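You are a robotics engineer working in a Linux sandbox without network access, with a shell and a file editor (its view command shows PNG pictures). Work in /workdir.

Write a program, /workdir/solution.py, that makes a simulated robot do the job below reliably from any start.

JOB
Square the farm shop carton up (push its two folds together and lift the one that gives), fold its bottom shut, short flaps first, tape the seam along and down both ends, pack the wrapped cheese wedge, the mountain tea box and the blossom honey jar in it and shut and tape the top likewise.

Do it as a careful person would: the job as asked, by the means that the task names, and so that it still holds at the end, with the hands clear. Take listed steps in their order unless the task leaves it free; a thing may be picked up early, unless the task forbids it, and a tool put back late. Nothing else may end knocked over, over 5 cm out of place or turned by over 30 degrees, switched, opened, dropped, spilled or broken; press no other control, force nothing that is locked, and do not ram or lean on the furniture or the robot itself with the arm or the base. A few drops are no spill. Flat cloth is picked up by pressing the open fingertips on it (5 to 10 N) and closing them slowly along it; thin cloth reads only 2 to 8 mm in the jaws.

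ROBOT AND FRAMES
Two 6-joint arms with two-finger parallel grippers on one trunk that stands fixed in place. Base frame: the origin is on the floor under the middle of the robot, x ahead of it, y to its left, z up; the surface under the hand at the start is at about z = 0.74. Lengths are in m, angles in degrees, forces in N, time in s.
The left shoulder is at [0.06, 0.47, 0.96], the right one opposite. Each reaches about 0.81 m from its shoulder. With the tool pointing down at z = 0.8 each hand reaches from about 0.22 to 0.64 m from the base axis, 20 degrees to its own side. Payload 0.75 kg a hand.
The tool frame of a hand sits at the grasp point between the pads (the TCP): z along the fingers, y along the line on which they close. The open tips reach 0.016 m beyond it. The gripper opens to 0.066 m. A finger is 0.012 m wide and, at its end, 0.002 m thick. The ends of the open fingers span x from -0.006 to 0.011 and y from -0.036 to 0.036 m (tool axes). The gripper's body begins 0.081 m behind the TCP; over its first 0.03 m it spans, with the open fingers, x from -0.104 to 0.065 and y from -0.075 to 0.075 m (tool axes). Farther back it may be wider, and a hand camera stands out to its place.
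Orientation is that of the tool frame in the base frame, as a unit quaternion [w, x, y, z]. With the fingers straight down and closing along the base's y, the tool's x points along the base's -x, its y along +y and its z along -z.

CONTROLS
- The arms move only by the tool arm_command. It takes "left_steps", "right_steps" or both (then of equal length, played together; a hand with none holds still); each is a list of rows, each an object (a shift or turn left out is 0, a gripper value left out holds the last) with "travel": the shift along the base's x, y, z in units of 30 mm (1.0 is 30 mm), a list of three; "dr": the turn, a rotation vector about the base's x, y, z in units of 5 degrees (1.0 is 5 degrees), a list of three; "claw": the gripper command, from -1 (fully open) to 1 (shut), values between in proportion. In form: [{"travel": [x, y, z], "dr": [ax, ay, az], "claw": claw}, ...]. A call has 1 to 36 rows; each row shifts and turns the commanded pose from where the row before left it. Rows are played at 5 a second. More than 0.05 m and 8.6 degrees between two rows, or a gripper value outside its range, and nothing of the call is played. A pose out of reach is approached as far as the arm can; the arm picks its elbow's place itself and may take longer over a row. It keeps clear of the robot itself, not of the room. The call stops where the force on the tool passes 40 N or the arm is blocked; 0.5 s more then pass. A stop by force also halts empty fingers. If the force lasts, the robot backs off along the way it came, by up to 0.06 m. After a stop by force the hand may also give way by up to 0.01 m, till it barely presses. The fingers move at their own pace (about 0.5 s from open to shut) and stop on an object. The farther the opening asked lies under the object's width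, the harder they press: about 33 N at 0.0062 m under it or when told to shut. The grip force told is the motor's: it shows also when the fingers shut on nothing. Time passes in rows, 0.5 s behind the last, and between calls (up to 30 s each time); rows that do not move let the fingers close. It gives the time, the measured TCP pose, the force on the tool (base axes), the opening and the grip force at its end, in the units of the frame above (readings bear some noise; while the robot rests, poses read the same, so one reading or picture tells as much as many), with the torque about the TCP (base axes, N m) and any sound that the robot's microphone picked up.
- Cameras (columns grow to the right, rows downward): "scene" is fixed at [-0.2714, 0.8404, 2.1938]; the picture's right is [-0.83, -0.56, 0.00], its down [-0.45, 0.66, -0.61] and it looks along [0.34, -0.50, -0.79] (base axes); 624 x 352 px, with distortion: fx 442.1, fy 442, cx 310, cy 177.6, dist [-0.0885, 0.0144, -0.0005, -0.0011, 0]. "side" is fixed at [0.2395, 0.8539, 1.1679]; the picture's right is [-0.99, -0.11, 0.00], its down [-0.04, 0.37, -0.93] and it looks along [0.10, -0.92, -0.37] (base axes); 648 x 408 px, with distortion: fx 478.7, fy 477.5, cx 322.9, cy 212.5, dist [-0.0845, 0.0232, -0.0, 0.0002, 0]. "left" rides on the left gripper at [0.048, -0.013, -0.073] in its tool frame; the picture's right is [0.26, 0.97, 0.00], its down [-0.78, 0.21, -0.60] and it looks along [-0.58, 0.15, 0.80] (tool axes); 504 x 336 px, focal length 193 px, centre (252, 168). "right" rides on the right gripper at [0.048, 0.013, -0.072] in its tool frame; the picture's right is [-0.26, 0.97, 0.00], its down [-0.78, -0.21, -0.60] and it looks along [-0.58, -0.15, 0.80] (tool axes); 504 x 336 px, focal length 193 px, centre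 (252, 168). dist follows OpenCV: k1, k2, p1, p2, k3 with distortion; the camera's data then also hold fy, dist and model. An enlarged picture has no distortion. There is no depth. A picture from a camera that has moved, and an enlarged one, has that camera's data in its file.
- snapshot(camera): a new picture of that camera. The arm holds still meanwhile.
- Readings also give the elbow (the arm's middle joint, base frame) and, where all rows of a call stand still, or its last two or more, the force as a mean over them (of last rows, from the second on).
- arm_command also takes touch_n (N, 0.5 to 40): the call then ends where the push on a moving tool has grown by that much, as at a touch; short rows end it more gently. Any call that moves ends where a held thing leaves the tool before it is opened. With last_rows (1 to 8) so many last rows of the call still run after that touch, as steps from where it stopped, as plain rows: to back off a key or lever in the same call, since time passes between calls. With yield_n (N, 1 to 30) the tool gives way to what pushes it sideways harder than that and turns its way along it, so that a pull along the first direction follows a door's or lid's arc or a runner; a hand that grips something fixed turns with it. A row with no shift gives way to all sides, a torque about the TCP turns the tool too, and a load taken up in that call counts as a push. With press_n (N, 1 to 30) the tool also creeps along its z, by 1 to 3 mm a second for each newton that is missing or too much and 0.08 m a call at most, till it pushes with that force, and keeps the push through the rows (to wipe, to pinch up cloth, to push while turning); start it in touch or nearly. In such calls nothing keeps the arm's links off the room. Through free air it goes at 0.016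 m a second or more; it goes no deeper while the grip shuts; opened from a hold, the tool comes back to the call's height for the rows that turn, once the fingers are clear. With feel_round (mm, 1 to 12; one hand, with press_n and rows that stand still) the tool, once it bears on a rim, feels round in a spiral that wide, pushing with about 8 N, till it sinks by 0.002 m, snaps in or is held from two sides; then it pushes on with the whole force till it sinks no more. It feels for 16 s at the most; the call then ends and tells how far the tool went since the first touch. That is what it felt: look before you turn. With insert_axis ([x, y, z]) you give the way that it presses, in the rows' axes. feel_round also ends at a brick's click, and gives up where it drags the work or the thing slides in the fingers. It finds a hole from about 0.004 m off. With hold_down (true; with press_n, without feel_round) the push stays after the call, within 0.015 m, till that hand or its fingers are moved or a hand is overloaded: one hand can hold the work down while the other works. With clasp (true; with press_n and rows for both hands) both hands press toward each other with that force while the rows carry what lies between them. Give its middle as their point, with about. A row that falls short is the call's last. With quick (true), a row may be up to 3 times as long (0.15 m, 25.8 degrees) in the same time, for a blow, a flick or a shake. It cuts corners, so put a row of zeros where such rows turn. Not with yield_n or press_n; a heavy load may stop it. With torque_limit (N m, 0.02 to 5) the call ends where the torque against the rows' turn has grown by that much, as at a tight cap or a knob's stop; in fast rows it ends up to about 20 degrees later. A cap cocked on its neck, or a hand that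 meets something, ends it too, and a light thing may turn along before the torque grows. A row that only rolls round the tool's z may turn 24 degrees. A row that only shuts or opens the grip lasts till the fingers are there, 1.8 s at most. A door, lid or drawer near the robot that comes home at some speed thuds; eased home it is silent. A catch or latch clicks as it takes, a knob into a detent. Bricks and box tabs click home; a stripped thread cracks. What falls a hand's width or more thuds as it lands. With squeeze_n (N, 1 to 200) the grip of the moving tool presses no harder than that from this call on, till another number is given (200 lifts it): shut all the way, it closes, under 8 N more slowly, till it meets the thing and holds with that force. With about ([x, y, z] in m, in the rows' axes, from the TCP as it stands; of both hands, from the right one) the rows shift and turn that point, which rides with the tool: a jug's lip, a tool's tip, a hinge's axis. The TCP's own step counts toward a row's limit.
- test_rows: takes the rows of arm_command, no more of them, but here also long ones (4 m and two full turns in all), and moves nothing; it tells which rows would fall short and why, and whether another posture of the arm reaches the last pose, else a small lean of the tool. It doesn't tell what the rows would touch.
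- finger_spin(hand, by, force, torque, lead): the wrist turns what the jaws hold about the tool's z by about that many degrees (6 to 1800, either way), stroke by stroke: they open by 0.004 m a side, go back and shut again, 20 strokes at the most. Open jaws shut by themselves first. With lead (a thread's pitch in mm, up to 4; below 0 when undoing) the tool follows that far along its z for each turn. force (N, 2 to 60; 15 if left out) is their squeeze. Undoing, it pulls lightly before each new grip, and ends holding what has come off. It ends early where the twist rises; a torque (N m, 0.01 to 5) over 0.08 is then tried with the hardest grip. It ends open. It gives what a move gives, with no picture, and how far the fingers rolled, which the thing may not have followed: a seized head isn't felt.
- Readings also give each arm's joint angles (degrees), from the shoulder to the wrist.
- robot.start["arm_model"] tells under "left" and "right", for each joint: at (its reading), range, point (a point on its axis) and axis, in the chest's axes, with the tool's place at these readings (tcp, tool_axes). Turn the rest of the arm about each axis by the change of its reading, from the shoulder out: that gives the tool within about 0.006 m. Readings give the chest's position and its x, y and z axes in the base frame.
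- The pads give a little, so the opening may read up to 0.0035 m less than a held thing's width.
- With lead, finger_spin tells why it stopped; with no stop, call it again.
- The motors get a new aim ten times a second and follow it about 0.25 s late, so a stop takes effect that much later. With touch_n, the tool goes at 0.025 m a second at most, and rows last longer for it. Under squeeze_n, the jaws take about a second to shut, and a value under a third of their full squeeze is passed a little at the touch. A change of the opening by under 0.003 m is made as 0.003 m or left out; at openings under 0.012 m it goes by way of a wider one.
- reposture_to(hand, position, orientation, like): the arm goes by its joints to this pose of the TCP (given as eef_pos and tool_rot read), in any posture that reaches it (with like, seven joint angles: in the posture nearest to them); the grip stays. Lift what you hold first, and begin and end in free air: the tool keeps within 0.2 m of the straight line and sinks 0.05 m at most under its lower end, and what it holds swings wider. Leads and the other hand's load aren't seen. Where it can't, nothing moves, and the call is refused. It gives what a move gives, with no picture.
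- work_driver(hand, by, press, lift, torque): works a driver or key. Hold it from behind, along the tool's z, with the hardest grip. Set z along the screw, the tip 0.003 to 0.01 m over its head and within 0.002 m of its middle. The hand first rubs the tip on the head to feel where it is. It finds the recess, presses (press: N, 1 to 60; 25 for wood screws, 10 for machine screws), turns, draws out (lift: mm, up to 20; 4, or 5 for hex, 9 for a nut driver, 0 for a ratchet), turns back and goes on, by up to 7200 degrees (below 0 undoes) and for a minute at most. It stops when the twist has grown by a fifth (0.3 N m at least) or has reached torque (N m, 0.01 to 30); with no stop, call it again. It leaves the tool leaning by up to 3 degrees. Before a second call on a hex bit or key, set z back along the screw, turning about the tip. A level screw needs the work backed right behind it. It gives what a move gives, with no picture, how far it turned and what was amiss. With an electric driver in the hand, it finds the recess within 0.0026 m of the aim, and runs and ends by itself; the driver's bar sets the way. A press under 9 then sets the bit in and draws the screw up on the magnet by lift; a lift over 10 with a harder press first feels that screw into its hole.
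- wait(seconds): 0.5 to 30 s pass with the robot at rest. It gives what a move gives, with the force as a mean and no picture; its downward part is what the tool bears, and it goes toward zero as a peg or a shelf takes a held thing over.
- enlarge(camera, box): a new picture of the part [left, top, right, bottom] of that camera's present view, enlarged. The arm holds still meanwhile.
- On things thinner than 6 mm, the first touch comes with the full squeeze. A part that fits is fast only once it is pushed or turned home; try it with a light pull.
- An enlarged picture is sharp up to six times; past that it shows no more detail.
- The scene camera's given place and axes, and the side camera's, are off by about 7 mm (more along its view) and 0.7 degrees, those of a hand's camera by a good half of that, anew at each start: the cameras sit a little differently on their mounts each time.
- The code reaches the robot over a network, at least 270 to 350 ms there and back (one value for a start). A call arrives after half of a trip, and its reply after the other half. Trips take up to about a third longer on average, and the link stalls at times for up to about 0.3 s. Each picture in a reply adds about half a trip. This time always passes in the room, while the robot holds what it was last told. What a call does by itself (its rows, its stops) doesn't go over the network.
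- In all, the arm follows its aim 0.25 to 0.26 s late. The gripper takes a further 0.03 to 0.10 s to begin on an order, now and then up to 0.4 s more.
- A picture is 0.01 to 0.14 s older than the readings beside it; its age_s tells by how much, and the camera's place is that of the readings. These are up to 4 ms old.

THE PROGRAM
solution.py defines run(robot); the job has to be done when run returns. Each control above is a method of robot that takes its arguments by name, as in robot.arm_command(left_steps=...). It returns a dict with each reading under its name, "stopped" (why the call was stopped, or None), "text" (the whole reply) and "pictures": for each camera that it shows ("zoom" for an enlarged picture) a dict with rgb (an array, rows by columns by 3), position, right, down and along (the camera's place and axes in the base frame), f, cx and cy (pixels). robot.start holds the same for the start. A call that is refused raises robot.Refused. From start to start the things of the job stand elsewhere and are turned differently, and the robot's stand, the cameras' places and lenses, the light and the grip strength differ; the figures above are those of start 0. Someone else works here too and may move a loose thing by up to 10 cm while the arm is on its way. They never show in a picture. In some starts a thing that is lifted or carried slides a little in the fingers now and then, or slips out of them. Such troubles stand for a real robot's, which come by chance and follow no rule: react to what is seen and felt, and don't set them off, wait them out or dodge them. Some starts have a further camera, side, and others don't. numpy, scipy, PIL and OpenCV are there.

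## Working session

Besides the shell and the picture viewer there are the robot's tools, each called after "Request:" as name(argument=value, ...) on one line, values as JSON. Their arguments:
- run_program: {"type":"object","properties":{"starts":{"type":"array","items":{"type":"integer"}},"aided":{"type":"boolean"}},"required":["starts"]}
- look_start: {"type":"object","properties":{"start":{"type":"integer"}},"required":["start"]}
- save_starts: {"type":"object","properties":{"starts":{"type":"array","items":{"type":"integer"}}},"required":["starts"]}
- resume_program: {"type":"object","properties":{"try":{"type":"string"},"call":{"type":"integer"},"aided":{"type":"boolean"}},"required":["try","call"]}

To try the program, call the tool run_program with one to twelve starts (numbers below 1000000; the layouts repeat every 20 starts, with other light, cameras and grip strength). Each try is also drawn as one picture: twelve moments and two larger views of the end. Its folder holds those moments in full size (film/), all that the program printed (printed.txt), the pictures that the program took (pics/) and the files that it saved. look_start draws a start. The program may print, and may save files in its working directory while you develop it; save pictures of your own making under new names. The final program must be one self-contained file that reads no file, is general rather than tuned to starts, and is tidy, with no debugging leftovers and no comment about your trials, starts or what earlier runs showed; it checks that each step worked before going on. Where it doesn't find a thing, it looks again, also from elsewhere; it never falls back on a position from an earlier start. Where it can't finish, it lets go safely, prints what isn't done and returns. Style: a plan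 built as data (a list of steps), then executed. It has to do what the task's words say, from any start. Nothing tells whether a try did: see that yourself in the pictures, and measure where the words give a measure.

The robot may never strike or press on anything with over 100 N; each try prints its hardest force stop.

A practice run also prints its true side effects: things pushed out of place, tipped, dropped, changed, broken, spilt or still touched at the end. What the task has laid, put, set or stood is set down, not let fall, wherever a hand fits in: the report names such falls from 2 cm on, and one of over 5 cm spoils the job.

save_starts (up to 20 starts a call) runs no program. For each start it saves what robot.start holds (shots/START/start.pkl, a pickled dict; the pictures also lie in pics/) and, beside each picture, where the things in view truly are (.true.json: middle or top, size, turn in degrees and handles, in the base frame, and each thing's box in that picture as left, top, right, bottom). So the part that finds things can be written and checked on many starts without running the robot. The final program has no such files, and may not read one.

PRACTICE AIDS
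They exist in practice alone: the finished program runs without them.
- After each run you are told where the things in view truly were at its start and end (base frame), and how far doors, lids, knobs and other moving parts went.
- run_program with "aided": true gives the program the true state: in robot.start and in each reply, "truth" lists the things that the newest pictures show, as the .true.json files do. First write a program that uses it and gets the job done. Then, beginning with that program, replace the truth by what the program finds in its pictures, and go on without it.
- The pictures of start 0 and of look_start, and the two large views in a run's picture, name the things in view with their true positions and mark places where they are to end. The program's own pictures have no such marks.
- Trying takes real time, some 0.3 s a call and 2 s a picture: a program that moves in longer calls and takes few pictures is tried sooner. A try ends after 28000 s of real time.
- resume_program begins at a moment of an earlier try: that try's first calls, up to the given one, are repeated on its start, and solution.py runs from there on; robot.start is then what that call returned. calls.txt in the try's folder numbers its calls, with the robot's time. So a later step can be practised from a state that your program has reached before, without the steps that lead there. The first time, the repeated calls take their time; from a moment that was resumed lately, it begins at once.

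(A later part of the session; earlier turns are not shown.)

```bash
cd /workdir; cat src/d5_tape.py
```

```text
# ---------------------------------------------------------------------------------------------
# Steps: the tape gun
# ---------------------------------------------------------------------------------------------

DROOP = 42                      # the gun's head sinks by this much, till its tail bears on the hand
USUAL_SEAT = vec(0.003, 0, 0.005, -4, 1, 0)     # its shift in the fingers, and its turn about its own axes
FLEX = 7                        # degrees by which it gives in the fingers, per N m
NOSE = 0.196                    # from the grip to where the head rests on the table
SKID = 0.014                    # the head slides forward as the handle is laid down
HEAD_WEIGHT = 3                 # as if it hung at the roller
WALL = END + ROLLER_RADIUS      # where the roller touches an end wall
FLAP_TOP = LONG_HINGE + BOARD / 2
FACINGS = (-90, 0, 90)          # of the near wall, the top and the far wall; on these the gun has:
TWIST = (0, -5, -10)            # a roll about its handle in the fingers
LEAN = (18, 16, 0)              # a lean onto the roller's right end
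TOE_IN = (-8, 2, 6)             # a turn about their normal
LANE = (0.012, 0.014, 0.008)    # an aim to the left of the seam, since pressing and rolling send it right
SHOVE = 0.009                   # by so much as soon as it is pressed
HOVER = vec(0.009, 0.007, -0.008)       # how far off its aim the lifted roller is when it lands well
LIFTED = 2 * ROLLER_RADIUS      # at this height it has no lean, lest it slide off its tail
WALL_RIPS = 3                   # so often the roll is heard along an end wall
SHIFTS = vec(-0.011, 0.011, -0.022, 0.022)      # across the seam, where the tape won't stick
SWING = {way: Pose(vec(0.37 - 0.08 * cos(way), -0.47 - 0.08 * sin(way), 0.95), rz(180 + way) @ DOWN)
         for way in range(30, 331, 30)}         # the hand's poses that turn the hanging gun on the spot
OVER_CARTON = 1.07              # a hand at this height carries the gun clear of the carton
TAIL_TO_NOSE = 0.257
GUN_BED = vec(0.42, -0.62, 0)                   # a place where it is easily taken


def drag_gun(job, kind):
    """Draws the gun toward the open table, with the fingertips on its head."""
    rig, frame = job.rig, table_frame(job.places[kind])
    head = frame.place(np.r_[kind.parts[1][1].mean(0)[:2], kind.parts[1][1][:, 2].max()])
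    way = (GUN_BED - frame.place(kind.grip)) * (1, 0.4, 0)
    shift = way * 0.09 / norm(way)
    touches = [tips_at(head, leaning(heading(head - SHOULDER["right"]), tilt, yaw), opening=0.02)
               for tilt in (0, -15, 15) for yaw in (0, 90, -90, 180)]
    for touch in touches:
        if reachable("right", touch, touch + shift) and is_clear(job, kind, hand_room(touch), 0.004):
            rig.travel({"right": touch + Z * 0.04}, above=0.95)
            pressed = (touch + Z * -0.003).but(push=Z * -10)
            rig.move({"right": touch + Z * 0.008}, {"right": pressed}, {"right": pressed + shift},
                     {"right": touch + shift + Z * 0.05}, step=0.008, free=0)
            return
    raise Failed("the tape gun is out of the right hand's reach")


def hang_gun(job):
    """Lifts the gun by its tail till it hangs, and lays it down with its roll up. The hand leans
    at first, so that the gun goes down on the right side."""
    rig, arm, held = job.rig, job.rig["right"], job.held
    rest = table_frame(GUN_BED) @ Pose(TAIL - Z * 0.003, rz(180 * (held.thing is UPTURNED_GUN)) @ held.pose.R.T)
    arc = [Pose(rest.p + TAIL_TO_NOSE * vec(1 - cos(angle), 0, sin(angle)), ry(-lean) @ rest.R)
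           for angle, lean in ((80, 30), (65, 24), (50, 16), (35, 8), (20, 0), (8, 0), (0, 0))]
    arm.load = (0.4, np.zeros(3))
    rig.move({"right": raised("right", arm.aim.but(opening=None), TABLE + TAIL_TO_NOSE + 0.03)}, step=0.015, free=0)
    rig.travel({"right": arc[0] + Z * 0.03}, above=1.2 * (arm.aim.p[1] > -0.25), free=0)
    rig.move(*({"right": pose} for pose in arc[:3]), step=0.012, free=0)
    arm.load = (0.1, np.zeros(3))
    rig.move(*({"right": pose + Z * 0.003} for pose in arc[3:]), step=0.012, rest=2, free=0)
    let_go(job)
    rig.move({"right": hover(rest)}, rest=1)


def tipped(kind, place, grip, angle):
    """The hand's pose when it has tipped the gun from its edge toward its side plate."""
    side = 1 if kind is GUN_ON_ROLLER else -1
    edge = Y * side * 0.029
    return table_frame(place) @ Pose(edge, rx(-side * angle)) @ (grip.but(opening=None) + -edge)


def tip_gun(job):
    """Tips the gun from its edge onto its side plate, and lets it slide off the lower finger."""
    held = job.held
    poses = [tipped(held.thing, held.taken_from, held.pose.inverted, angle) for angle in (15, 30, 45)]
    job.rig.move(*({"right": pose} for pose in poses), step=0.008, swing=4, rest=2, free=0)
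    let_go(job)
    job.rig.move({"right": poses[-1].back(0.04)}, {"right": hover(poses[-1])}, step=0.006, free=0)


def grips_to_right(job, kind):
    """The grips on the tail of a gun that lies badly, in which it can be set right."""
    place = job.places[kind]
    options = [Pose(TAIL - Z * 0.008 if kind is GUN else kind.grip, rz(yaw) @ DOWN, WIDE) for yaw in (0, 180)]
    if kind in (GUN_ON_ROLLER, GUN_ON_ROLL):
        ends = [tipped(kind, place, grip, 45) for grip in options]
        options = [grip for grip, end in zip(options, ends)
                   if reachable("right", end, hover(end)) and is_clear(job, kind, hand_room(end), 0.006)]
    return [grip for grip in options if can_hold(job, "right", kind, place, grip)]


def grip_gun(job):
    """Closes the right hand lightly on the gun's handle. If the gun lies badly, it is first set
    right. Unless the robot itself has moved it, it belongs where it is found."""
    job.rig.travel({"right": PARK["right"]}, above=ALOFT)
    find(job, GUN)
    for _ in range(8):
        kind = next(kind for kind in GUNS if kind in job.places)
        usual = [grip for grip in grips(GUN, (0, -10))
                 if kind is GUN and can_hold(job, "right", GUN, job.places[GUN], grip)]
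        fitting = usual or grips_to_right(job, kind)
        if fitting and not pick_up(job, "right", kind, fitting[0], 10 if usual else 200, 0.95):
            continue
        place = job.held.taken_from if job.held else job.places[kind]
        if job.gun_home is None or not job.gun_astray and norm((place - job.gun_home)[:2]) > 0.035:
            job.gun_home = place
        job.gun_astray = True
        if usual:
            job.gun_grip, job.gun_seat = usual[0], USUAL_SEAT
            return
        if not fitting:
            drag_gun(job, kind)
        elif kind in (GUN, UPTURNED_GUN):
            hang_gun(job)
        else:
            tip_gun(job)
        find(job, GUN)
    raise Failed("the tape gun could not be picked up")


def lift_gun(job):
    """Lifts the gun's handle in a light grip while its head stays down, and then grips it hard."""
    rig, arm = job.rig, job.rig["right"]
    grip_gun(job)
    arm.load = (0.15, np.zeros(3))
    rig.move(*({"right": pose} for pose in gun_lift(job, job.held.taken_from)[1:]), step=0.012, rest=2, free=0)
    rig.grip("right", 0)
    arm.load = (0.25, vec(0.04, 0, 0.05))
    rig.move({"right": raised("right", arm.aim, 0.93)}, free=0)


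def swing_gun(job, goal):
    """Carries the hanging gun to a pose, low over the free part of the table, turning it the way
    that the wrist allows."""
    def roll_of(pose):
        return inverse("right", pose)[5]

    rig, arm = job.rig, job.rig["right"]
    if arm.aim.p[1] > -0.3 or arm.aim.R[2, 2] > -cos(15):
        entry = min(SWING.values(), key=lambda pose: abs(roll_of(pose) - roll_of(arm.aim)))
        rig.travel({"right": entry}, above=OVER_CARTON, free=0)
    first, last = roll_of(arm.aim), roll_of(goal)
    stops = [pose for pose in SWING.values() if min(first, last) < roll_of(pose) < max(first, last)]
    rig.move(*({"right": pose} for pose in stops[::1 if first > last else -1] + [goal]), swing=8, free=0)


def take_gun(job):
    """Brings the gun to the carton's far end. If it has slid in the fingers, it is taken anew."""
    for tries_left in (2, 1, 0):
        lift_gun(job)
        swing_gun(job, SWING[270])
        job.nudge, job.trim = np.zeros(3), np.zeros(3)
        job.rig.travel(gun_at(job, WALL + 0.015, LIFTED, 72), above=OVER_CARTON, free=0)
        measure_gun(job)
        slide = job.gun_seat - USUAL_SEAT
        if not tries_left or abs(slide[0]) < 0.012 and slide[2] < 0.007 and slide[4] < 5.5:
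            return
        return_gun(job)


def gun_in_hand(seat):
    pose = Pose(seat[:3] + X * 0.01, ry(-DROOP)) @ grips(GUN, [0])[0].inverted
    return Pose(np.zeros(3), turn(pose.R @ seat[3:6])) @ pose


def measure_gun(job):
    """Renews the gun's seat in the hand, and the carton's place across the seam. The left camera
    sees the roll and the carton. The right one sees the handle, but from so near that it only
    tells its direction."""
    def gun(seat):
        return [(colour, (right.tool @ gun_in_hand(seat)).place(corners)) for colour, corners in HELD_GUN]

    def carton(values):
        return job.carton @ Pose(values[:3], rz(values[3]))

    left, right = (job.rig.look(side) for side in SIDES)
    left.known[:] = right.known[:] = True
    right.maps["tape"], right.weight = 0 * right.value, 0.3
    cameras = left.camera(), right.camera()
    seats = [USUAL_SEAT] + [job.gun_seat + (0, 0, 0, 0, 0, pitch) for pitch in (0, -7, 7)]
    fits = [fit_outline([left, right], gun, np.r_[seat, 0, 0, 0], (0.008, 0.0015, 0.004, 6, 4, 6, *[0.003] * 3),
                        (30, 15, 7, 3), lambda values: (cameras[0], cameras[1] + values[6:])) for seat in seats]
    fit = max(fits, key=lambda fit: fit.matched @ (1, right.weight))
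    if fit.matched[1] < 15 or abs(fit.values[4]) > 15:
        raise Failed("the tape gun is not in the hand as it should be")
    job.gun_seat = fit.values[:6]
    job.rig["right"].contact = gun_in_hand(job.gun_seat).place(ROLLER)
    fit = fit_outline([left], lambda values: carton_parts(carton(values), 90, [90] * 4, 90), np.zeros(4),
                      (0.005, 0.008, 0.002, 2))
    if fit.support > 0.5:
        job.carton = carton(fit.values * (0, 1, 0, 1))


def gun_lift(job, place):
    """The hand's way up from the gun lying at a place, leaving the gun's head where it is."""
    pose = table_frame(place) @ job.gun_grip.but(opening=None)
    return [pose + NOSE * (pose.R[:, 0] * (1 - cos(angle)) + Z * sin(angle)) for angle in np.linspace(0, DROOP + 10, 5)]


def return_gun(job):
    """Lays the gun down head first. If it has slid in the fingers, it meets the table early."""
    rig, arm = job.rig, job.rig["right"]
    rest, *lower, top = gun_lift(job, job.gun_home - rz(job.gun_home[2]) @ X * SKID)
    swing_gun(job, raised("right", top, 0.93))
    rig.move(*({"right": pose} for pose in [top] + lower[::-1]), step=0.015, free=0)
    arm.load, arm.contact = (0.0, TIP), TIP
    rig.move({"right": rest + Z * 0.03}, step=0.008, rest=2, free=0)
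    afloat = arm.lag[2]
    for height in (0.02, 0.01, 0.0015):
        if not rig.move({"right": rest + Z * height}, step=0.006, rest=2, free=0, must=False):
            break
        if arm.lag[2] > afloat + 0.006:
            break
    let_go(job)
    rig.move({"right": hover(rest)}, rest=1)


def check_gun(job):
    """Looks whether the gun lies where it was, and sets it right if it does not."""
    for _ in range(3):
        find(job, GUN)
        off = job.places.get(GUN, np.inf) - job.gun_home
        if norm(off[:2]) < 0.03 and abs(wrap(off[2])) < 15:
            job.gun_astray = False
            return
        lift_gun(job)
        return_gun(job)
    raise Failed("the tape gun is not back in its place")


def facing_at(along, height):
    return np.sign(along) * np.interp(height, (0, ROLLER_RADIUS), (90, 0))


def gun_at(job, along, height, pitch, force=(0, 0, 0)):
    """The right hand's waypoint for the roller's middle at a place along the seam and a height over
    the flaps, the handle raised by pitch and the roller pressing with a force. Lean and toe-in keep
    the gun's tail against the hand; the lean is less where the wrist would straighten."""
    facing = facing_at(along, height)
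    twist, most, toe_in, lane = (np.interp(facing, FACINGS, values) for values in (TWIST, LEAN, TOE_IN, LANE))
    most = np.interp(height, (ROLLER_RADIUS, LIFTED), (most, -3))
    in_hand = gun_in_hand(job.gun_seat * (1, 0, 1, 0, 1, 0) + (0, 0, 0, twist, 0, 0))
    ahead, _, normal = ry(facing).T
    middle, push = vec(along, lane, FLAP_TOP + height) + job.nudge + job.trim, job.carton.R @ force
    hands = []
    for lean in np.arange(min(most, 0), most + 0.5):
        roller = job.carton @ Pose(middle + normal * ROLLER_HALF * abs(sin(lean)),
                                   turn(-toe_in * normal) @ turn(lean * ahead) @ ry(pitch) @ rx(90))
        hand = roller @ (in_hand.inverted + -ROLLER)
        flex = turn(FLEX * np.cross(roller.p - hand.p, push + Z * HEAD_WEIGHT))
        hand = Pose(hand.p, flex @ hand.R, push=push)
        joints = true_joints("right", hand, job.rig["right"].errors)
        if hands and joints is not None and joints[4] - job.rig["right"].errors[4] < 14:
            break
        hands.append(hand)
    return {"right": hands[-1]}


def roller_seen(job, hand):
    return (job.carton.inverted @ hand @ gun_in_hand(job.gun_seat)).place(ROLLER)


def trim_aim(job, station, gains, offset=0):
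    """Looks, and corrects the aim by how far the roller would miss a station if it were sent there."""
    measure_gun(job)
    arm, (along, height) = job.rig["right"], station[:2]
    goal = vec(along, np.interp(facing_at(along, height), FACINGS, LANE) - SHOVE, FLAP_TOP + height) + job.nudge
    miss = roller_seen(job, gun_at(job, *station)["right"] @ arm.aim.inverted @ arm.pose) - goal - offset
    job.trim -= np.clip(miss, -0.025, 0.025) * gains
    return miss


def roll(job, *stations, step=0.004):
    """Moves the gun, and returns what the tape was heard to do: "rip" as it comes off the roll,
    "snap" as it parts."""
    job.rig.heard = ""
    job.rig.move(*(gun_at(job, *station) for station in stations), step=step, swing=step * 500, rest=2, free=0)
    sounds = re.findall("rip|snap", job.rig.heard)
    job.stuck |= "rip" in sounds and len(stations[-1]) > 3
    return sounds


def gun_lag(job):
    return job.rig["right"].lag @ job.carton.R


def pressing(station, share):
    return *station[:3], station[3] * share


def lifted(station):
    along, height, pitch, force = station
    return along - 0.012 * np.sign(force[0]), height - 0.007 * np.sign(force[2]), pitch


def slipped_off(job, station):
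    return gun_lag(job) @ station[3] > 0.012 * norm(station[3])


def set_roller(job, station, watched, onward=None):
    """Presses the roller on, and returns the sounds. Just past an edge, it feels its way onward or
    back till it neither slips off that edge nor tears the tape by leaving a gap; on the corner
    above a wall it would bear too little moment. Where it is watched, it is then slid to where it
    should be, but set down anew where it has skipped a part of the seam, is about to drop off its
    end or may have its own end in it."""
    gap, sounds, on_top, farthest = False, [], station[1] > 0, -np.inf
    for attempt in range(8):
        roll(job, lifted(station), step=0.008)
        if watched and on_top and attempt == 0:
            trim_aim(job, lifted(station), 1, HOVER)
        news = roll(job, pressing(station, 0), step=0.008) + roll(job, station, step=0.008)
        on_corner = not on_top and attempt < 4 and job.rig["right"].moment[1] < 0.75
        slipped = on_corner or slipped_off(job, station)
        sounds, gap = sounds + news, not slipped and ("snap" in news or gap and not news)
        if onward is not None and (slipped or gap):
            roll(job, lifted(station), step=0.008)
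            job.nudge += 0.005 * onward * (1 if slipped else -1)
        elif not watched:
            return sounds
        else:
            along, across, _ = trim_aim(job, station, vec(0.6, 0.8, 0.8) * (station[3] == 0))
            farthest = max(farthest, along)
            if farthest > -0.007 and along < 0.007 and across < 0.009 or not on_top or attempt > 3:
                return sounds + roll(job, station)
    raise Failed("the roller would not stay on the carton")


def trials(job):
    """Yields the factor for the roller's force, for one try after another. Where the tape has
    stuck it tries again harder, and else it shifts the aim across the seam."""
    lane, untried, share = job.nudge[1], list(SHIFTS), 1
    for attempt in range(10):
        job.stuck = False
        yield share
        if job.stuck and (attempt == 0 or job.nudge[1] != lane):
            lane, untried, share = job.nudge[1], list(SHIFTS), 1.2
            continue
        untried = [shift for shift in untried if abs(lane + shift) < 0.035]
        if not untried:
            break
        job.nudge[1], share = lane + untried.pop(0), 1.15
    raise Failed("the tape would not stick")


def tape_wall(job, stations, watched, onward=None):
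    """Rolls up or down an end wall till enough tape has come off the roll in one piece, and returns
    the station where it has. If it only began too late, it begins again from farther back."""
    sounds = []
    for share in trials(job):
        for _ in range(3):
            sounds, heard = (sounds + set_roller(job, pressing(stations[0], share), watched, onward))[-1:], 0
            for at, station in enumerate(stations[1:], 1):
                news = roll(job, pressing(station, share))
                sounds, heard = sounds + news, at if news else heard
                on_top = onward is not None and slipped_off(job, station)
                if on_top or at - heard > 5:
                    break
                if sounds[-WALL_RIPS:] == ["rip"] * WALL_RIPS:
                    return station
            roll(job, lifted(stations[0] if on_top else station), step=0.008)
            if not on_top and (not heard or at - heard > 4):
                break
            job.nudge[2] += 0.005 * np.sign(stations[0][1] - stations[1][1]) * (-1 if on_top else 1)


def tape_seam(job, stations, watched, onward=None):
    """Rolls along the seam to the last station or the seam's end, and returns where the tape was
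    last heard. Where it falls silent or tears, the roller goes back there for another try."""
    heard = 0
    for share in trials(job):
        first = max(heard - 1, 0)
        set_roller(job, pressing(stations[first], share), watched, None if first else onward)
        level, patience = -np.inf, 0.048
        for at, station in list(enumerate(stations))[first + 1:]:
            along, sounds = station[0], roll(job, pressing(station, share))
            if "snap" in sounds:
                break
            if sounds:
                heard, patience = at, 0.034
            level = max(level, gun_lag(job)[2]) if along < -0.085 else -np.inf
            silence, dropped = stations[heard][0] - along, gun_lag(job)[2] < level - 0.0035
            at_end = sounds and along + gun_lag(job)[0] < -0.086
            if (at_end or dropped or station is stations[-1]) and silence < 0.03:
                return stations[heard][0]
            if dropped or silence > patience:
                break
            if watched and at == first + 4 and heard > first:
                trim_aim(job, pressing(station, share), 0.8 * Y)
        roll(job, lifted(station), step=0.008)


def cut_tape(job, last):
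    """Tips the gun over its roller till the blade meets the wall and the tape is heard to snap."""
    roll(job, (-WALL, last[1] + 0.006, last[2], X * 2))
    job.nudge[2] = 0
    for height, pitch in itertools.product((-0.048, -0.038), (45, 51, 57, 63)):
        if roll(job, (-WALL, height, pitch, X * (3 if pitch < 50 else 4)))[-1:] == ["snap"]:
            return
    raise Failed("the tape was not cut")


def tape_far_end(job):
    """The handle stands steeply here, to clear the left hand."""
    rig = job.rig
    rig.move(gun_at(job, WALL + 0.015, -0.046, 76), step=0.012, rest=2)
    tape_wall(job, [(WALL, height, 76, X * -9) for height in np.arange(-0.046, -0.003, 0.006)], watched=True)
    measure_gun(job)
    job.carton += job.carton.R @ X * (roller_seen(job, rig["right"].pose)[0] - WALL)
    job.nudge[2] = job.trim[2] = 0
    job.trim[0] -= 0.008
    roll(job, (WALL + 0.003, -0.012, 76))
    trim_aim(job, (WALL + 0.003, -0.012, 76), X)
    roll(job, (WALL + 0.004, 0.004, 75), (END + 0.002, 0.02, 73))
    seam = [(along, ROLLER_RADIUS, 72, Z * -10) for along in np.arange(0.103, 0.015, -0.007)]
    job.taped_to = tape_seam(job, seam, watched=True, onward=-X) + job.nudge[0] + job.trim[0]


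def tape_near_end(job):
    """The left hand makes way while the tape holds the flaps, and then steadies the carton from
    behind the gun."""
    rig = job.rig
    pitches = (15, 15) if job.carton.p[2] > UPRIGHT else (24, 39)       # to clear the platform

    def seam(first, last, spacing):
        return [(along, ROLLER_RADIUS, np.interp(along, (-0.11, 0.04), (35, 46)), Z * -10)
                for along in np.arange(first, last, -spacing)]

    left = rig["left"].aim.but(push=np.zeros(3))
    rig.move({"left": left.back(0.025)}, {"left": left + job.carton.R @ vec(-0.01, 0.15, 0.05)}, step=0.015, free=0)
    job.nudge[0], job.trim = 0, np.clip(job.trim, -0.008, 0.008) * Y
    roll(job, *((job.taped_to, LIFTED, pitch) for pitch in range(72, 45, -5)), step=0.008)
    job.taped_to = tape_seam(job, seam(job.taped_to + 0.008, -0.075, 0.007), watched=False)
    hold = tips_at(job.carton.place((0.01, 0.02, FLAP_TOP)), leaning(-124, 45, 170), TIP - Y * WIDE / 2, opening=WIDE)
    rig.travel({"left": raised("left", hold + job.carton.R @ vec(0, 0.12, 0.07), 0)}, free=0)
    rig.move({"left": hold + job.carton.R @ vec(0, 0.02, 0.04)}, {"left": hold + Z * 0.01}, rest=2)
    rig.move({"left": hold.but(push=Z * -14)}, step=0.003, rest=2, free=0)
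    last = tape_seam(job, seam(job.taped_to, -0.16, 0.004), watched=False)
    wall = [(-WALL, height, np.interp(height, (-0.06, -0.02), pitches[::-1]), X * 7)
            for height in np.arange(-0.018, -0.07, -0.006)]
    roll(job, (last, LIFTED, 35), (-WALL - 0.015, LIFTED, 35), step=0.008)
    rig.move({"left": hold.but(push=job.carton.R @ vec(-3, 0, -14))}, rest=1, free=0)
    cut_tape(job, tape_wall(job, wall, watched=False, onward=-Z))
    rig.move(gun_at(job, -WALL - 0.025, -0.03, 50), gun_at(job, -WALL - 0.03, 0.04, 50), step=0.01, free=0)
    rig.move({"left": hold.back(0.07)}, step=0.015, free=0)
    rig.travel({"left": PARK["left"]}, above=ALOFT)


def bare_spots(job, side, spots, normal):
    """How many of some spots on a face of the carton are seen to have no tape on them, looking
    just like the card on either side."""
    rig, middle = job.rig, job.carton.place(spots.mean(0))
    clear = job.carton.p[2] + FLAP_TOP + 0.04

    def facing(pose):
        sight = pose.place(rig[side].camera.p) - middle
        return sight @ job.carton.R @ normal / norm(sight)

    poses = viewpoints(rig[side], middle, vec(0.22, 0.28) + 0.35 * np.ptp(spots[:, 0]), clear, (25, 35, 45), 0.1, 0.61)
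    best = max(map(facing, poses), default=0)
    if best < 0.2:
        return 0
    rig.travel({side: nearest(side, [pose for pose in poses if facing(pose) > best - 0.08])}, above=clear)
    view = rig.look(side)
    rig.travel({side: PARK[side]}, above=clear)
    pixels = view.project(job.carton.place(spots + vec(0.011, -0.011, 0.045, -0.045)[:, None, None] * Y))
    tones = np.array([sample(view.saturation, pixels), np.log(sample(view.value, pixels) + 1)])
    in_sight = sample(view.past_fingers.astype(float), pixels).min(0) > 0.9
    return int((in_sight & (np.linalg.norm(tones[:, :2] - tones[:, 2:], axis=0).min(0) < 0.07)).sum())


def check_tape(job):
    measure_carton(job, (90, 90, 90, 90))
    job.rig.travel(PARK, above=ALOFT)
    down = FLAP_TOP - vec(0.015, 0.032, 0.05)
    faces = [("seam", "left", block(np.linspace(-0.1, 0.1, 12), [0], [FLAP_TOP]), Z),
             ("near end", "left", block([-END], [0], down), -X),
             ("far end", "right", block([END], [0], down), X)]
    for name, side, spots, normal in faces:
        if bare_spots(job, side, spots, normal):
            raise Failed(f"the tape has a gap at the {name}")
```

```bash
cd /workdir; cat src/d1_find.py src/d2_goods.py
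```

```text
# ---------------------------------------------------------------------------------------------
# Steps: finding the things
# ---------------------------------------------------------------------------------------------

@dataclass
class Held:
    """A thing in a hand."""
    side: str
    thing: Thing
    pose: Pose                  # in the tool frame
    taken_from: np.ndarray      # its place on the table


class Job:
    """What the steps share: the arms, and what has been seen of the things."""

    def __init__(self, robot):
        self.rig = Rig(robot)
        self.places = {}            # of the things that lie on the table
        self.held = None
        self.lying = None           # the lying carton's place, and the angle between its walls
        self.carton = None          # the standing carton's middle, with x along its seam and z up
        self.flaps = (0, 0, 0, 0)   # the angles of its upper flaps
        self.colour_inside = {}     # by thing: how much of its colour the carton showed without it
        self.gun_home = None        # the place where the tape gun is to be put back
        self.gun_astray = False     # whether the robot has moved it, and not yet seen it back there
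        self.gun_grip = None        # the grip in which it was taken
        self.gun_seat = None        # how it was last seen to sit in that grip
        self.taped_to = None        # how far along the seam the tape has been laid
        self.stuck = False          # whether it has been heard under the pressed roller
        self.nudge = None           # what feeling and listening have added to the roller's goal
        self.trim = None            # what looking has added to its aim


LOOKOUTS = {
    FLAT_CARTON: [(0.36, -0.22), (0.42, -0.1), (0.38, -0.4)],
    **dict.fromkeys(GUNS, [(0.38, -0.52), (0.33, -0.68), (0.52, -0.55), (0.26, -0.42), (0.42, -0.28), (0.26, -0.22),
                           (0.55, -0.15)]),
    **dict.fromkeys(GOODS, [(0.4, 0.17), (0.42, 0), (0.33, 0.3), (0.54, 0.2), (0.3, 0.06), (0.55, 0)])}
ALOFT = 1.01                    # a hand above this height is clear of all that is on the table
SQUARING_PLACE = vec(0.378, -0.08, 0)
WORK_PLACE, WORK_YAW = vec(0.36, -0.015, 0), -18


def look_at(rig, side, spot, distance=0.44, floor=ALOFT):
    """A hand's view of a spot on the table."""
    poses = viewpoints(rig[side], vec(spot[0], spot[1], TABLE), (distance, distance + 0.06), floor)
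    if not poses:
        raise Failed(f"the {side} hand has no view of the table there")
    rig.travel({side: nearest(side, poses)}, above=floor)
    return rig.look(side)


def sighting(views, kinds):
    """The first of some kinds of a thing with its place, or else the other kind that fits best."""
    place = search(views, kinds[0])
    if place is not None:
        return kinds[0], place
    seen = [(kind, search(views, kind)) for kind in kinds[1:]]
    return max(((kind, place) for kind, place in seen if place is not None), default=None,
               key=lambda item: covered(views, item[0].shape(item[1])).sum())


def find(job, *things):
    """Looks from one lookout after another till it has seen where the things are. The gun may lie
    any side up, and gets a second look."""
    missing = list(things)
    side = "left" if things[0] in GOODS else "right"
    for spot in LOOKOUTS[things[0]]:
        view = look_at(job.rig, side, spot)
        for thing in list(missing):
            kinds = GUNS if thing in GUNS else [thing]
            seen = sighting([view], kinds)
            if seen and thing in GUNS:
                seen = sighting([look_at(job.rig, side, seen[1], 0.34, 0.95), view], kinds)
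            if seen:
                job.places = dict([item for item in job.places.items() if item[0] not in kinds] + [seen])
                missing.remove(thing)
        if not missing:
            return
    raise Failed("not found: the " + " and the ".join(thing.name for thing in missing))


def calibrate_arms(job):
    """Views the flat carton in many postures; how it seems to shift tells each arm's errors."""
    rig = job.rig
    rig.travel(PARK, above=ALOFT)
    for spot in LOOKOUTS[FLAT_CARTON]:
        guesses = likely_places([look_at(rig, "right", spot)], FLAT_CARTON)
        if not guesses:
            continue
        views, target = [], vec(max(guesses[0][0], 0.35), guesses[0][1], TABLE)
        for side in ("right", "left"):
            for pose in most_varied(rig[side], viewpoints(rig[side], target, (0.3, 0.38, 0.46, 0.54), 0.9), 9):
                rig.travel({side: pose})
                views.append(rig.look(side))
            rig.travel({side: PARK[side]})
        fit = calibrate(rig, views, max(guesses, key=lambda g: covered(views, FLAT_CARTON.shape(g)).sum()))
        if fit.support > 0.7:
            job.places[FLAT_CARTON], job.lying = fit.values[:3], np.r_[fit.values[:3], FLAT]
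            return
    raise Failed("the flat carton was not seen well enough")


def watch(rig, sides=SIDES):
    """Lifts the hands to where their cameras overlook the carton, and returns their views."""
    rig.travel({side: looking_at(rig[side], vec(0.37, -0.03, 0.86), 0.42, -70 * SIDES[side], 33, -60 * SIDES[side])
                for side in sides}, above=ALOFT)
    return [rig.look(side) for side in sides]


def fit_carton(views, shape, guesses, spread):
    """The carton's values from the best of some guesses, or from near them if it has been moved."""
    def best_fit(starts):
        return max((fit_outline(views, shape, start, spread, (20, 10, 5, 3)) for start in starts),
                   key=lambda fit: fit.support)

    fit = best_fit(guesses)
    if fit.support < 0.7:
        shifts = block(np.arange(-3, 4) * 0.035, np.arange(-3, 4) * 0.035, (-40, -20, 0, 20, 40))
        fit = best_fit([fit.values] + [max((np.r_[guess[:3] + shift, guess[3:]] for shift in shifts),
                                           key=lambda start: covered(views, shape(start)).sum())
                                       for guess in guesses])
    if fit.support < 0.5:
        raise Failed("the carton does not look as it should")
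    return fit.values


def measure_lying(job):
    """Renews the lying carton's values. It may have been slid to its place, and opened out."""
    def opened(lying, corner):
        return np.r_[table_frame(lying).place(Y * WIDTH * (cos(lying[3]) - cos(corner)) / 2)[:2], lying[2], corner]

    guesses = [opened(lying, corner) for lying in (job.lying, np.r_[SQUARING_PLACE, FLAT]) for corner in (FLAT, 60, 90)]
    job.lying = fit_carton(watch(job.rig), lying_carton, guesses, (0.03, 0.03, 10, 15))


def measure_carton(job, *flaps, sides=SIDES):
    """Renews the standing carton's pose and its upper flaps' angles, from guesses at those; returns
    the views that they were taken from."""
    height = job.carton.p[2]

    def shape(values):
        frame = Pose(vec(values[0], values[1], height), rz(values[2]))
        return carton_parts(frame, values[3], values[4:], 90 * (height < BOTTOM_UP))

    guesses = [np.r_[job.carton.p[:2], heading(job.carton.R[:, 0]), 90, angles] for angles in flaps or [job.flaps]]
    views = watch(job.rig, sides)
    x, y, yaw, corner, *job.flaps = fit_carton(views, shape, guesses, (0.03, 0.03, 10, 3, 10, 10, 10, 10))
    job.carton = Pose(vec(x, y, height), rz(yaw))
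    if abs(corner - 90) > 12:
        raise Failed("the carton does not stand square")
    return views


def look_again(job):
    """Renews what is known of the carton after a step that may have been left half done."""
    if job.carton:
        right, _, left, _ = job.flaps
        measure_carton(job, *((a, short, b, short) for a, b in ((right, left), (55, left), (55, 55), (90, 90))
                              for short in (0, 85)))
    elif job.lying is not None:
        measure_lying(job)


# ---------------------------------------------------------------------------------------------
# Steps: picking things up and making room
# ---------------------------------------------------------------------------------------------

SHELF = [(0.578, 0.26), (0.252, 0.22), (0.578, 0.168), (0.578, 0.12),   # where the goods wait
         (0.55, 0.275), (0.6, 0.275), (0.578, 0.21), (0.252, 0.19), (0.252, 0.25)]
RELAYS = block((0.4, 0.47, 0.33), (0.05, -0.03, 0.12), [0])[:, :2]      # both hands reach these
ROOM_NEEDED = [(0.22, 0.505, -0.5, 0.135), (0.3, 0.505, 0.135, 0.5)]    # x and y ranges, for the hands
PACKING_LEAN = 15
LEANS = (PACKING_LEAN, 0, 25, -15, 35, 45, 55)
YAWS = (0, 180, 90, 270, 30, 210, 150, 330, 60, 240, 120, 300)
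CARRYING = 0.85                                                         # goods pass over each other
OPEN_CARTON = [block([-0.115, 0.115], [-half, half], heights)           # its walls, and its spread flaps
               for half, heights in ((0.08, [-0.06, 0.06]), (0.102, [0.06, 0.085]), (0.122, [0.085, 0.125]))]


def headroom(job):
    return CARRYING if job.carton is None else 0.96


def grips(thing, leans):
    """The poses in which a hand can hold a thing, in the thing's frame."""
    return [Pose(thing.grip, leaning(yaw, lean, yaw), WIDE) for lean in leans for yaw in thing.grip_turns]


def hover(pose):
    return pose.back(0.1) + Z * 0.025


def inside(box, points, margin=0.0):
    return ((box.min(0) - margin < points) & (points < box.max(0) + margin)).all(1).any()


def meets_carton(frame, points, margin):
    return any(inside(box, frame.inverted.place(points), margin) for box in OPEN_CARTON)


def is_clear(job, thing, points, margin):
    """Whether points keep off the robot's platform, the standing carton and all things but one."""
    return not (inside(PLATFORM, points) or job.carton and meets_carton(job.carton, points, margin)
                or any(other.touches(place, points, margin)
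                       for other, place in job.places.items() if other is not thing))


def hand_room(pose):
    return np.concatenate([pose.back(distance).place(HAND_POINTS) for distance in (0, 0.025)])


def can_hold(job, side, thing, place, grip):
    pose = table_frame(place) @ grip
    carried = (hover(pose) @ grip.inverted).place(thing.footprint(np.zeros(3)) - Z * TABLE)
    return (reachable(side, pose, hover(pose)) and lowest(pose) > TABLE + 0.002
            and is_clear(job, thing, hand_room(pose), 0.006) and not inside(PLATFORM, pose.place(HAND_CAMERA), 0.022)
            and (thing in GUNS or carried[:, 0].min() > PLATFORM[:, 0].max() + 0.01))


def packing_grip(job, thing, place):
    """The left hand's best grip for packing a thing, with the carton where it stands or will stand."""
    frame, planned = table_frame(place), Pose(WORK_PLACE + Z * UPRIGHT, rz(WORK_YAW))
    options = [grip for grip in grips(thing, [PACKING_LEAN]) if can_hold(job, "left", thing, place, grip)
               and (job.carton or not meets_carton(planned, hand_room(frame @ grip), 0.018))]
    return min(options, key=lambda grip: abs(inverse("left", frame @ grip)[5]), default=None)


def out_of_the_way(thing, place, slack=0.0):
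    x, y, _ = thing.footprint(place).T
    return not any(((x0 + slack < x) & (x < x1 - slack) & (y0 < y) & (y < y1 - slack)).any()
                   for x0, x1, y0, y1 in ROOM_NEEDED)


def ways_to_move(job, side, thing, place):
    """Yields a grip on a thing and a free place to take it to, for one spot after another: on the
    shelf with the left hand, or where the left hand reaches with the right one."""
    def suits(grip, goal):
        if not (is_clear(job, thing, thing.footprint(goal), 0.028) and can_hold(job, side, thing, goal, grip)):
            return False
        if side == "left":
            return out_of_the_way(thing, goal) and packing_grip(job, thing, goal)
        return any(can_hold(job, "left", thing, goal, other) for other in grips(thing, [PACKING_LEAN]))

    held = [grip for grip in grips(thing, LEANS) if can_hold(job, side, thing, place, grip)]
    for spot in SHELF if side == "left" else RELAYS:
        ways = ((grip, np.r_[spot, yaw]) for yaw in YAWS for grip in held[:8])
        yield from itertools.islice((way for way in ways if suits(*way)), 1)


def shelving(job, waiting):
    """The left hand's moves that bring the most of the waiting goods to the shelf, in their order."""
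    best = []
    for thing in waiting:
        place = job.places[thing]
        for grip, goal in list(itertools.islice(ways_to_move(job, "left", thing, place), 3)):
            job.places[thing] = goal
            moves = [("left", thing, grip, goal)] + shelving(job, [other for other in waiting if other is not thing])
            job.places[thing] = place
            if len(moves) == len(waiting):
                return moves
            best = max(best, moves, key=len)
    return best


def pick_up(job, side, thing, grip, squeeze, above):
    """Closes a hand on a thing, looking twice on the way. Returns False, with the thing's place
    renewed, if it was not where it was thought to be or is not between the fingers."""
    rig, arm = job.rig, job.rig[side]
    rig.travel({side: hover(table_frame(job.places[thing]) @ grip)}, above=above)
    for distance in (0.06, 0.03):
        known, seen = table_frame(job.places[thing]), search([rig.look(side)], thing, job.places[thing])
        if seen is None:
            find(job, thing)
            if thing not in job.places or norm(job.places[thing][:2] - known.p[:2]) > 0.012:
                return False
            seen = job.places[thing]
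            rig.travel({side: hover(known @ grip)}, above=above)
        seen[2] = heading(known.R[:, 0]) + wrap(seen[2] - heading(known.R[:, 0]), thing.turns.stop - thing.turns.start)
        job.places[thing] = seen
        pose = table_frame(seen) @ grip
        if norm(pose.p - (known @ grip).p) > 0.025 or abs(turn_of(pose.R @ (known @ grip).R.T)[2]) > 15:
            return False
        rig.move({side: pose.back(distance)}, rest=2)
    if rig.move({side: pose}, step=0.01, rest=2, free=0, must=False) and norm(arm.lag) < 0.009:
        if abs(rig.grip(side, 0, squeeze) - thing.grip_width) < 0.009:
            job.held = Held(side, thing, grip.inverted, job.places.pop(thing))
            return True
        rig.grip(side, WIDE)
    rig.move({side: hover(pose)})
    find(job, thing)
    return False


def let_go(job):
    job.rig.grip(job.held.side, WIDE)
    job.rig[job.held.side].load, job.held = (0.0, TIP), None


def fit_held(job, parts, pose, guesses, spread):
    """The values for which pose(*values) shows the held thing as its hand's camera sees it."""
    view = job.rig.look(job.held.side)
    view.known[:] = True                # it lies in front of the fingers

    def shape(values):
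        return [(colour, (view.tool @ pose(*values)).place(corners)) for colour, corners in parts]

    fit = max((fit_outline([view], shape, guess, spread, (30, 15, 7, 3)) for guess in guesses),
              key=lambda fit: fit.matched.sum())
    if fit.support < 0.24:
        raise Failed(f"the {job.held.thing.name} is not in the hand as it should be")
    return fit.values


def measure_held(job):
    """Renews the pose in the hand of one of the goods, as it may have slid."""
    def pose(droop, x, y, z):
        return Pose(vec(x, y, z), ry(-droop)) @ job.held.pose

    droop, x, _, z = fit_held(job, job.held.thing.parts, pose, block((0, -8, 8), [0], [0], [0]),
                              (5, 0.01, 0.0015, 0.005))
    job.held.pose = pose(droop, x, 0, np.clip(z / 2, -0.002, 0.008))


def lift_good(job, side, thing, grip):
    if not pick_up(job, side, thing, grip, 15, headroom(job)):
        return False
    arm = job.rig[side]
    pose, arm.load = arm.aim.but(opening=None), (0.15, np.zeros(3))
    job.rig.move({side: pose + Z * 0.025}, {side: hover(pose)}, step=0.02, free=0)
    return True


def set_down(job, goal):
    """Sets the held one of the goods on the table, and looks where it has come to stand."""
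    rig, held = job.rig, job.held
    side, thing = held.side, held.thing
    rig.travel({side: hover(table_frame(goal) @ held.pose.inverted)}, above=headroom(job))
    measure_held(job)
    pose = table_frame(goal) @ held.pose.inverted
    rig.move({side: pose + Z * 0.025}, rest=1)
    rig.move({side: pose}, step=0.007, rest=2, free=0)
    let_go(job)
    rig.move({side: pose.back(0.04)}, {side: hover(pose)}, rest=1)
    seen = search([rig.look(side)], thing, goal)
    if seen is None:
        find(job, thing)
    else:
        job.places[thing] = seen


def can_move(job, thing, place):
    return any(next(ways_to_move(job, side, thing, place), None) for side in SIDES)


def slide_box(job, thing):
    """Draws a box that no hand can grip to where one can, with the fingertips on its top."""
    rig, place = job.rig, job.places[thing]
    top = vec(place[0], place[1], TABLE + thing.room[2])
    for yaw, tilt, side in itertools.product((0, 45, -45, 90, -90), (25, 35, 45, 55), SIDES):
        toward = heading(top - SHOULDER[side])
        touch = tips_at(top, leaning(toward, tilt, toward + yaw), vec(0.008, 0, 0.016), opening=0.015)
        if not reachable(side, touch, touch + Z * 0.04) or not is_clear(job, thing, touch.place(HAND_POINTS), 0.004):
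            continue
        for length, way in itertools.product((0.05, 0.08, 0.11), (180, 150, 210, 120, 240, 90, 270, 60, 30)):
            shift = length * vec(cos(way), sin(way), 0)
            swept = np.concatenate([thing.footprint(place + shift * k / 4) for k in range(1, 5)])
            if (is_clear(job, thing, np.r_[swept, (touch + shift).place(HAND_POINTS)], 0.004)
                    and reachable(side, touch + shift)
                    and all(can_move(job, thing, place + shift * k) for k in (0.8, 1))):
                rig.travel({side: touch + Z * 0.04}, above=headroom(job))
                pressed = (touch + Z * -0.003).but(push=Z * -5)
                rig.move({side: touch + Z * 0.008}, {side: pressed}, {side: pressed + shift},
                         {side: touch + shift + Z * 0.05}, step=0.008, free=0)
                rig.travel({side: PARK[side]}, above=headroom(job))
                find(job, thing)
                return True
    return False


def set_aside(job, things):
    """Brings goods to where the left hand can fetch them, and where they leave room for the carton."""
    rig = job.rig

    def ready(thing):
        place = job.places[thing]
        return (job.carton or out_of_the_way(thing, place, 0.012)) and packing_grip(job, thing, place)

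    for _ in range(12):
        waiting = [thing for thing in things if not ready(thing)]
        if not waiting:
            return
        relays = (("right", thing, *way) for thing in waiting
                  for way in ways_to_move(job, "right", thing, job.places[thing]))
        side, thing, grip, goal = next(itertools.chain(shelving(job, waiting), relays), [None] * 4)
        if side != "left":
            rig.travel(PARK, above=headroom(job))
        if not side:
            if not any(slide_box(job, thing) for thing in waiting if thing is not JAR):
                raise Failed("no hand can get at the " + waiting[0].name)
        elif lift_good(job, side, thing, grip):
            set_down(job, goal)
        if side == "right":
            rig.travel({side: PARK[side]}, above=headroom(job))
    raise Failed("the goods could not be set aside")


def make_room(job):
    find(job, *GOODS)
    set_aside(job, GOODS)
```

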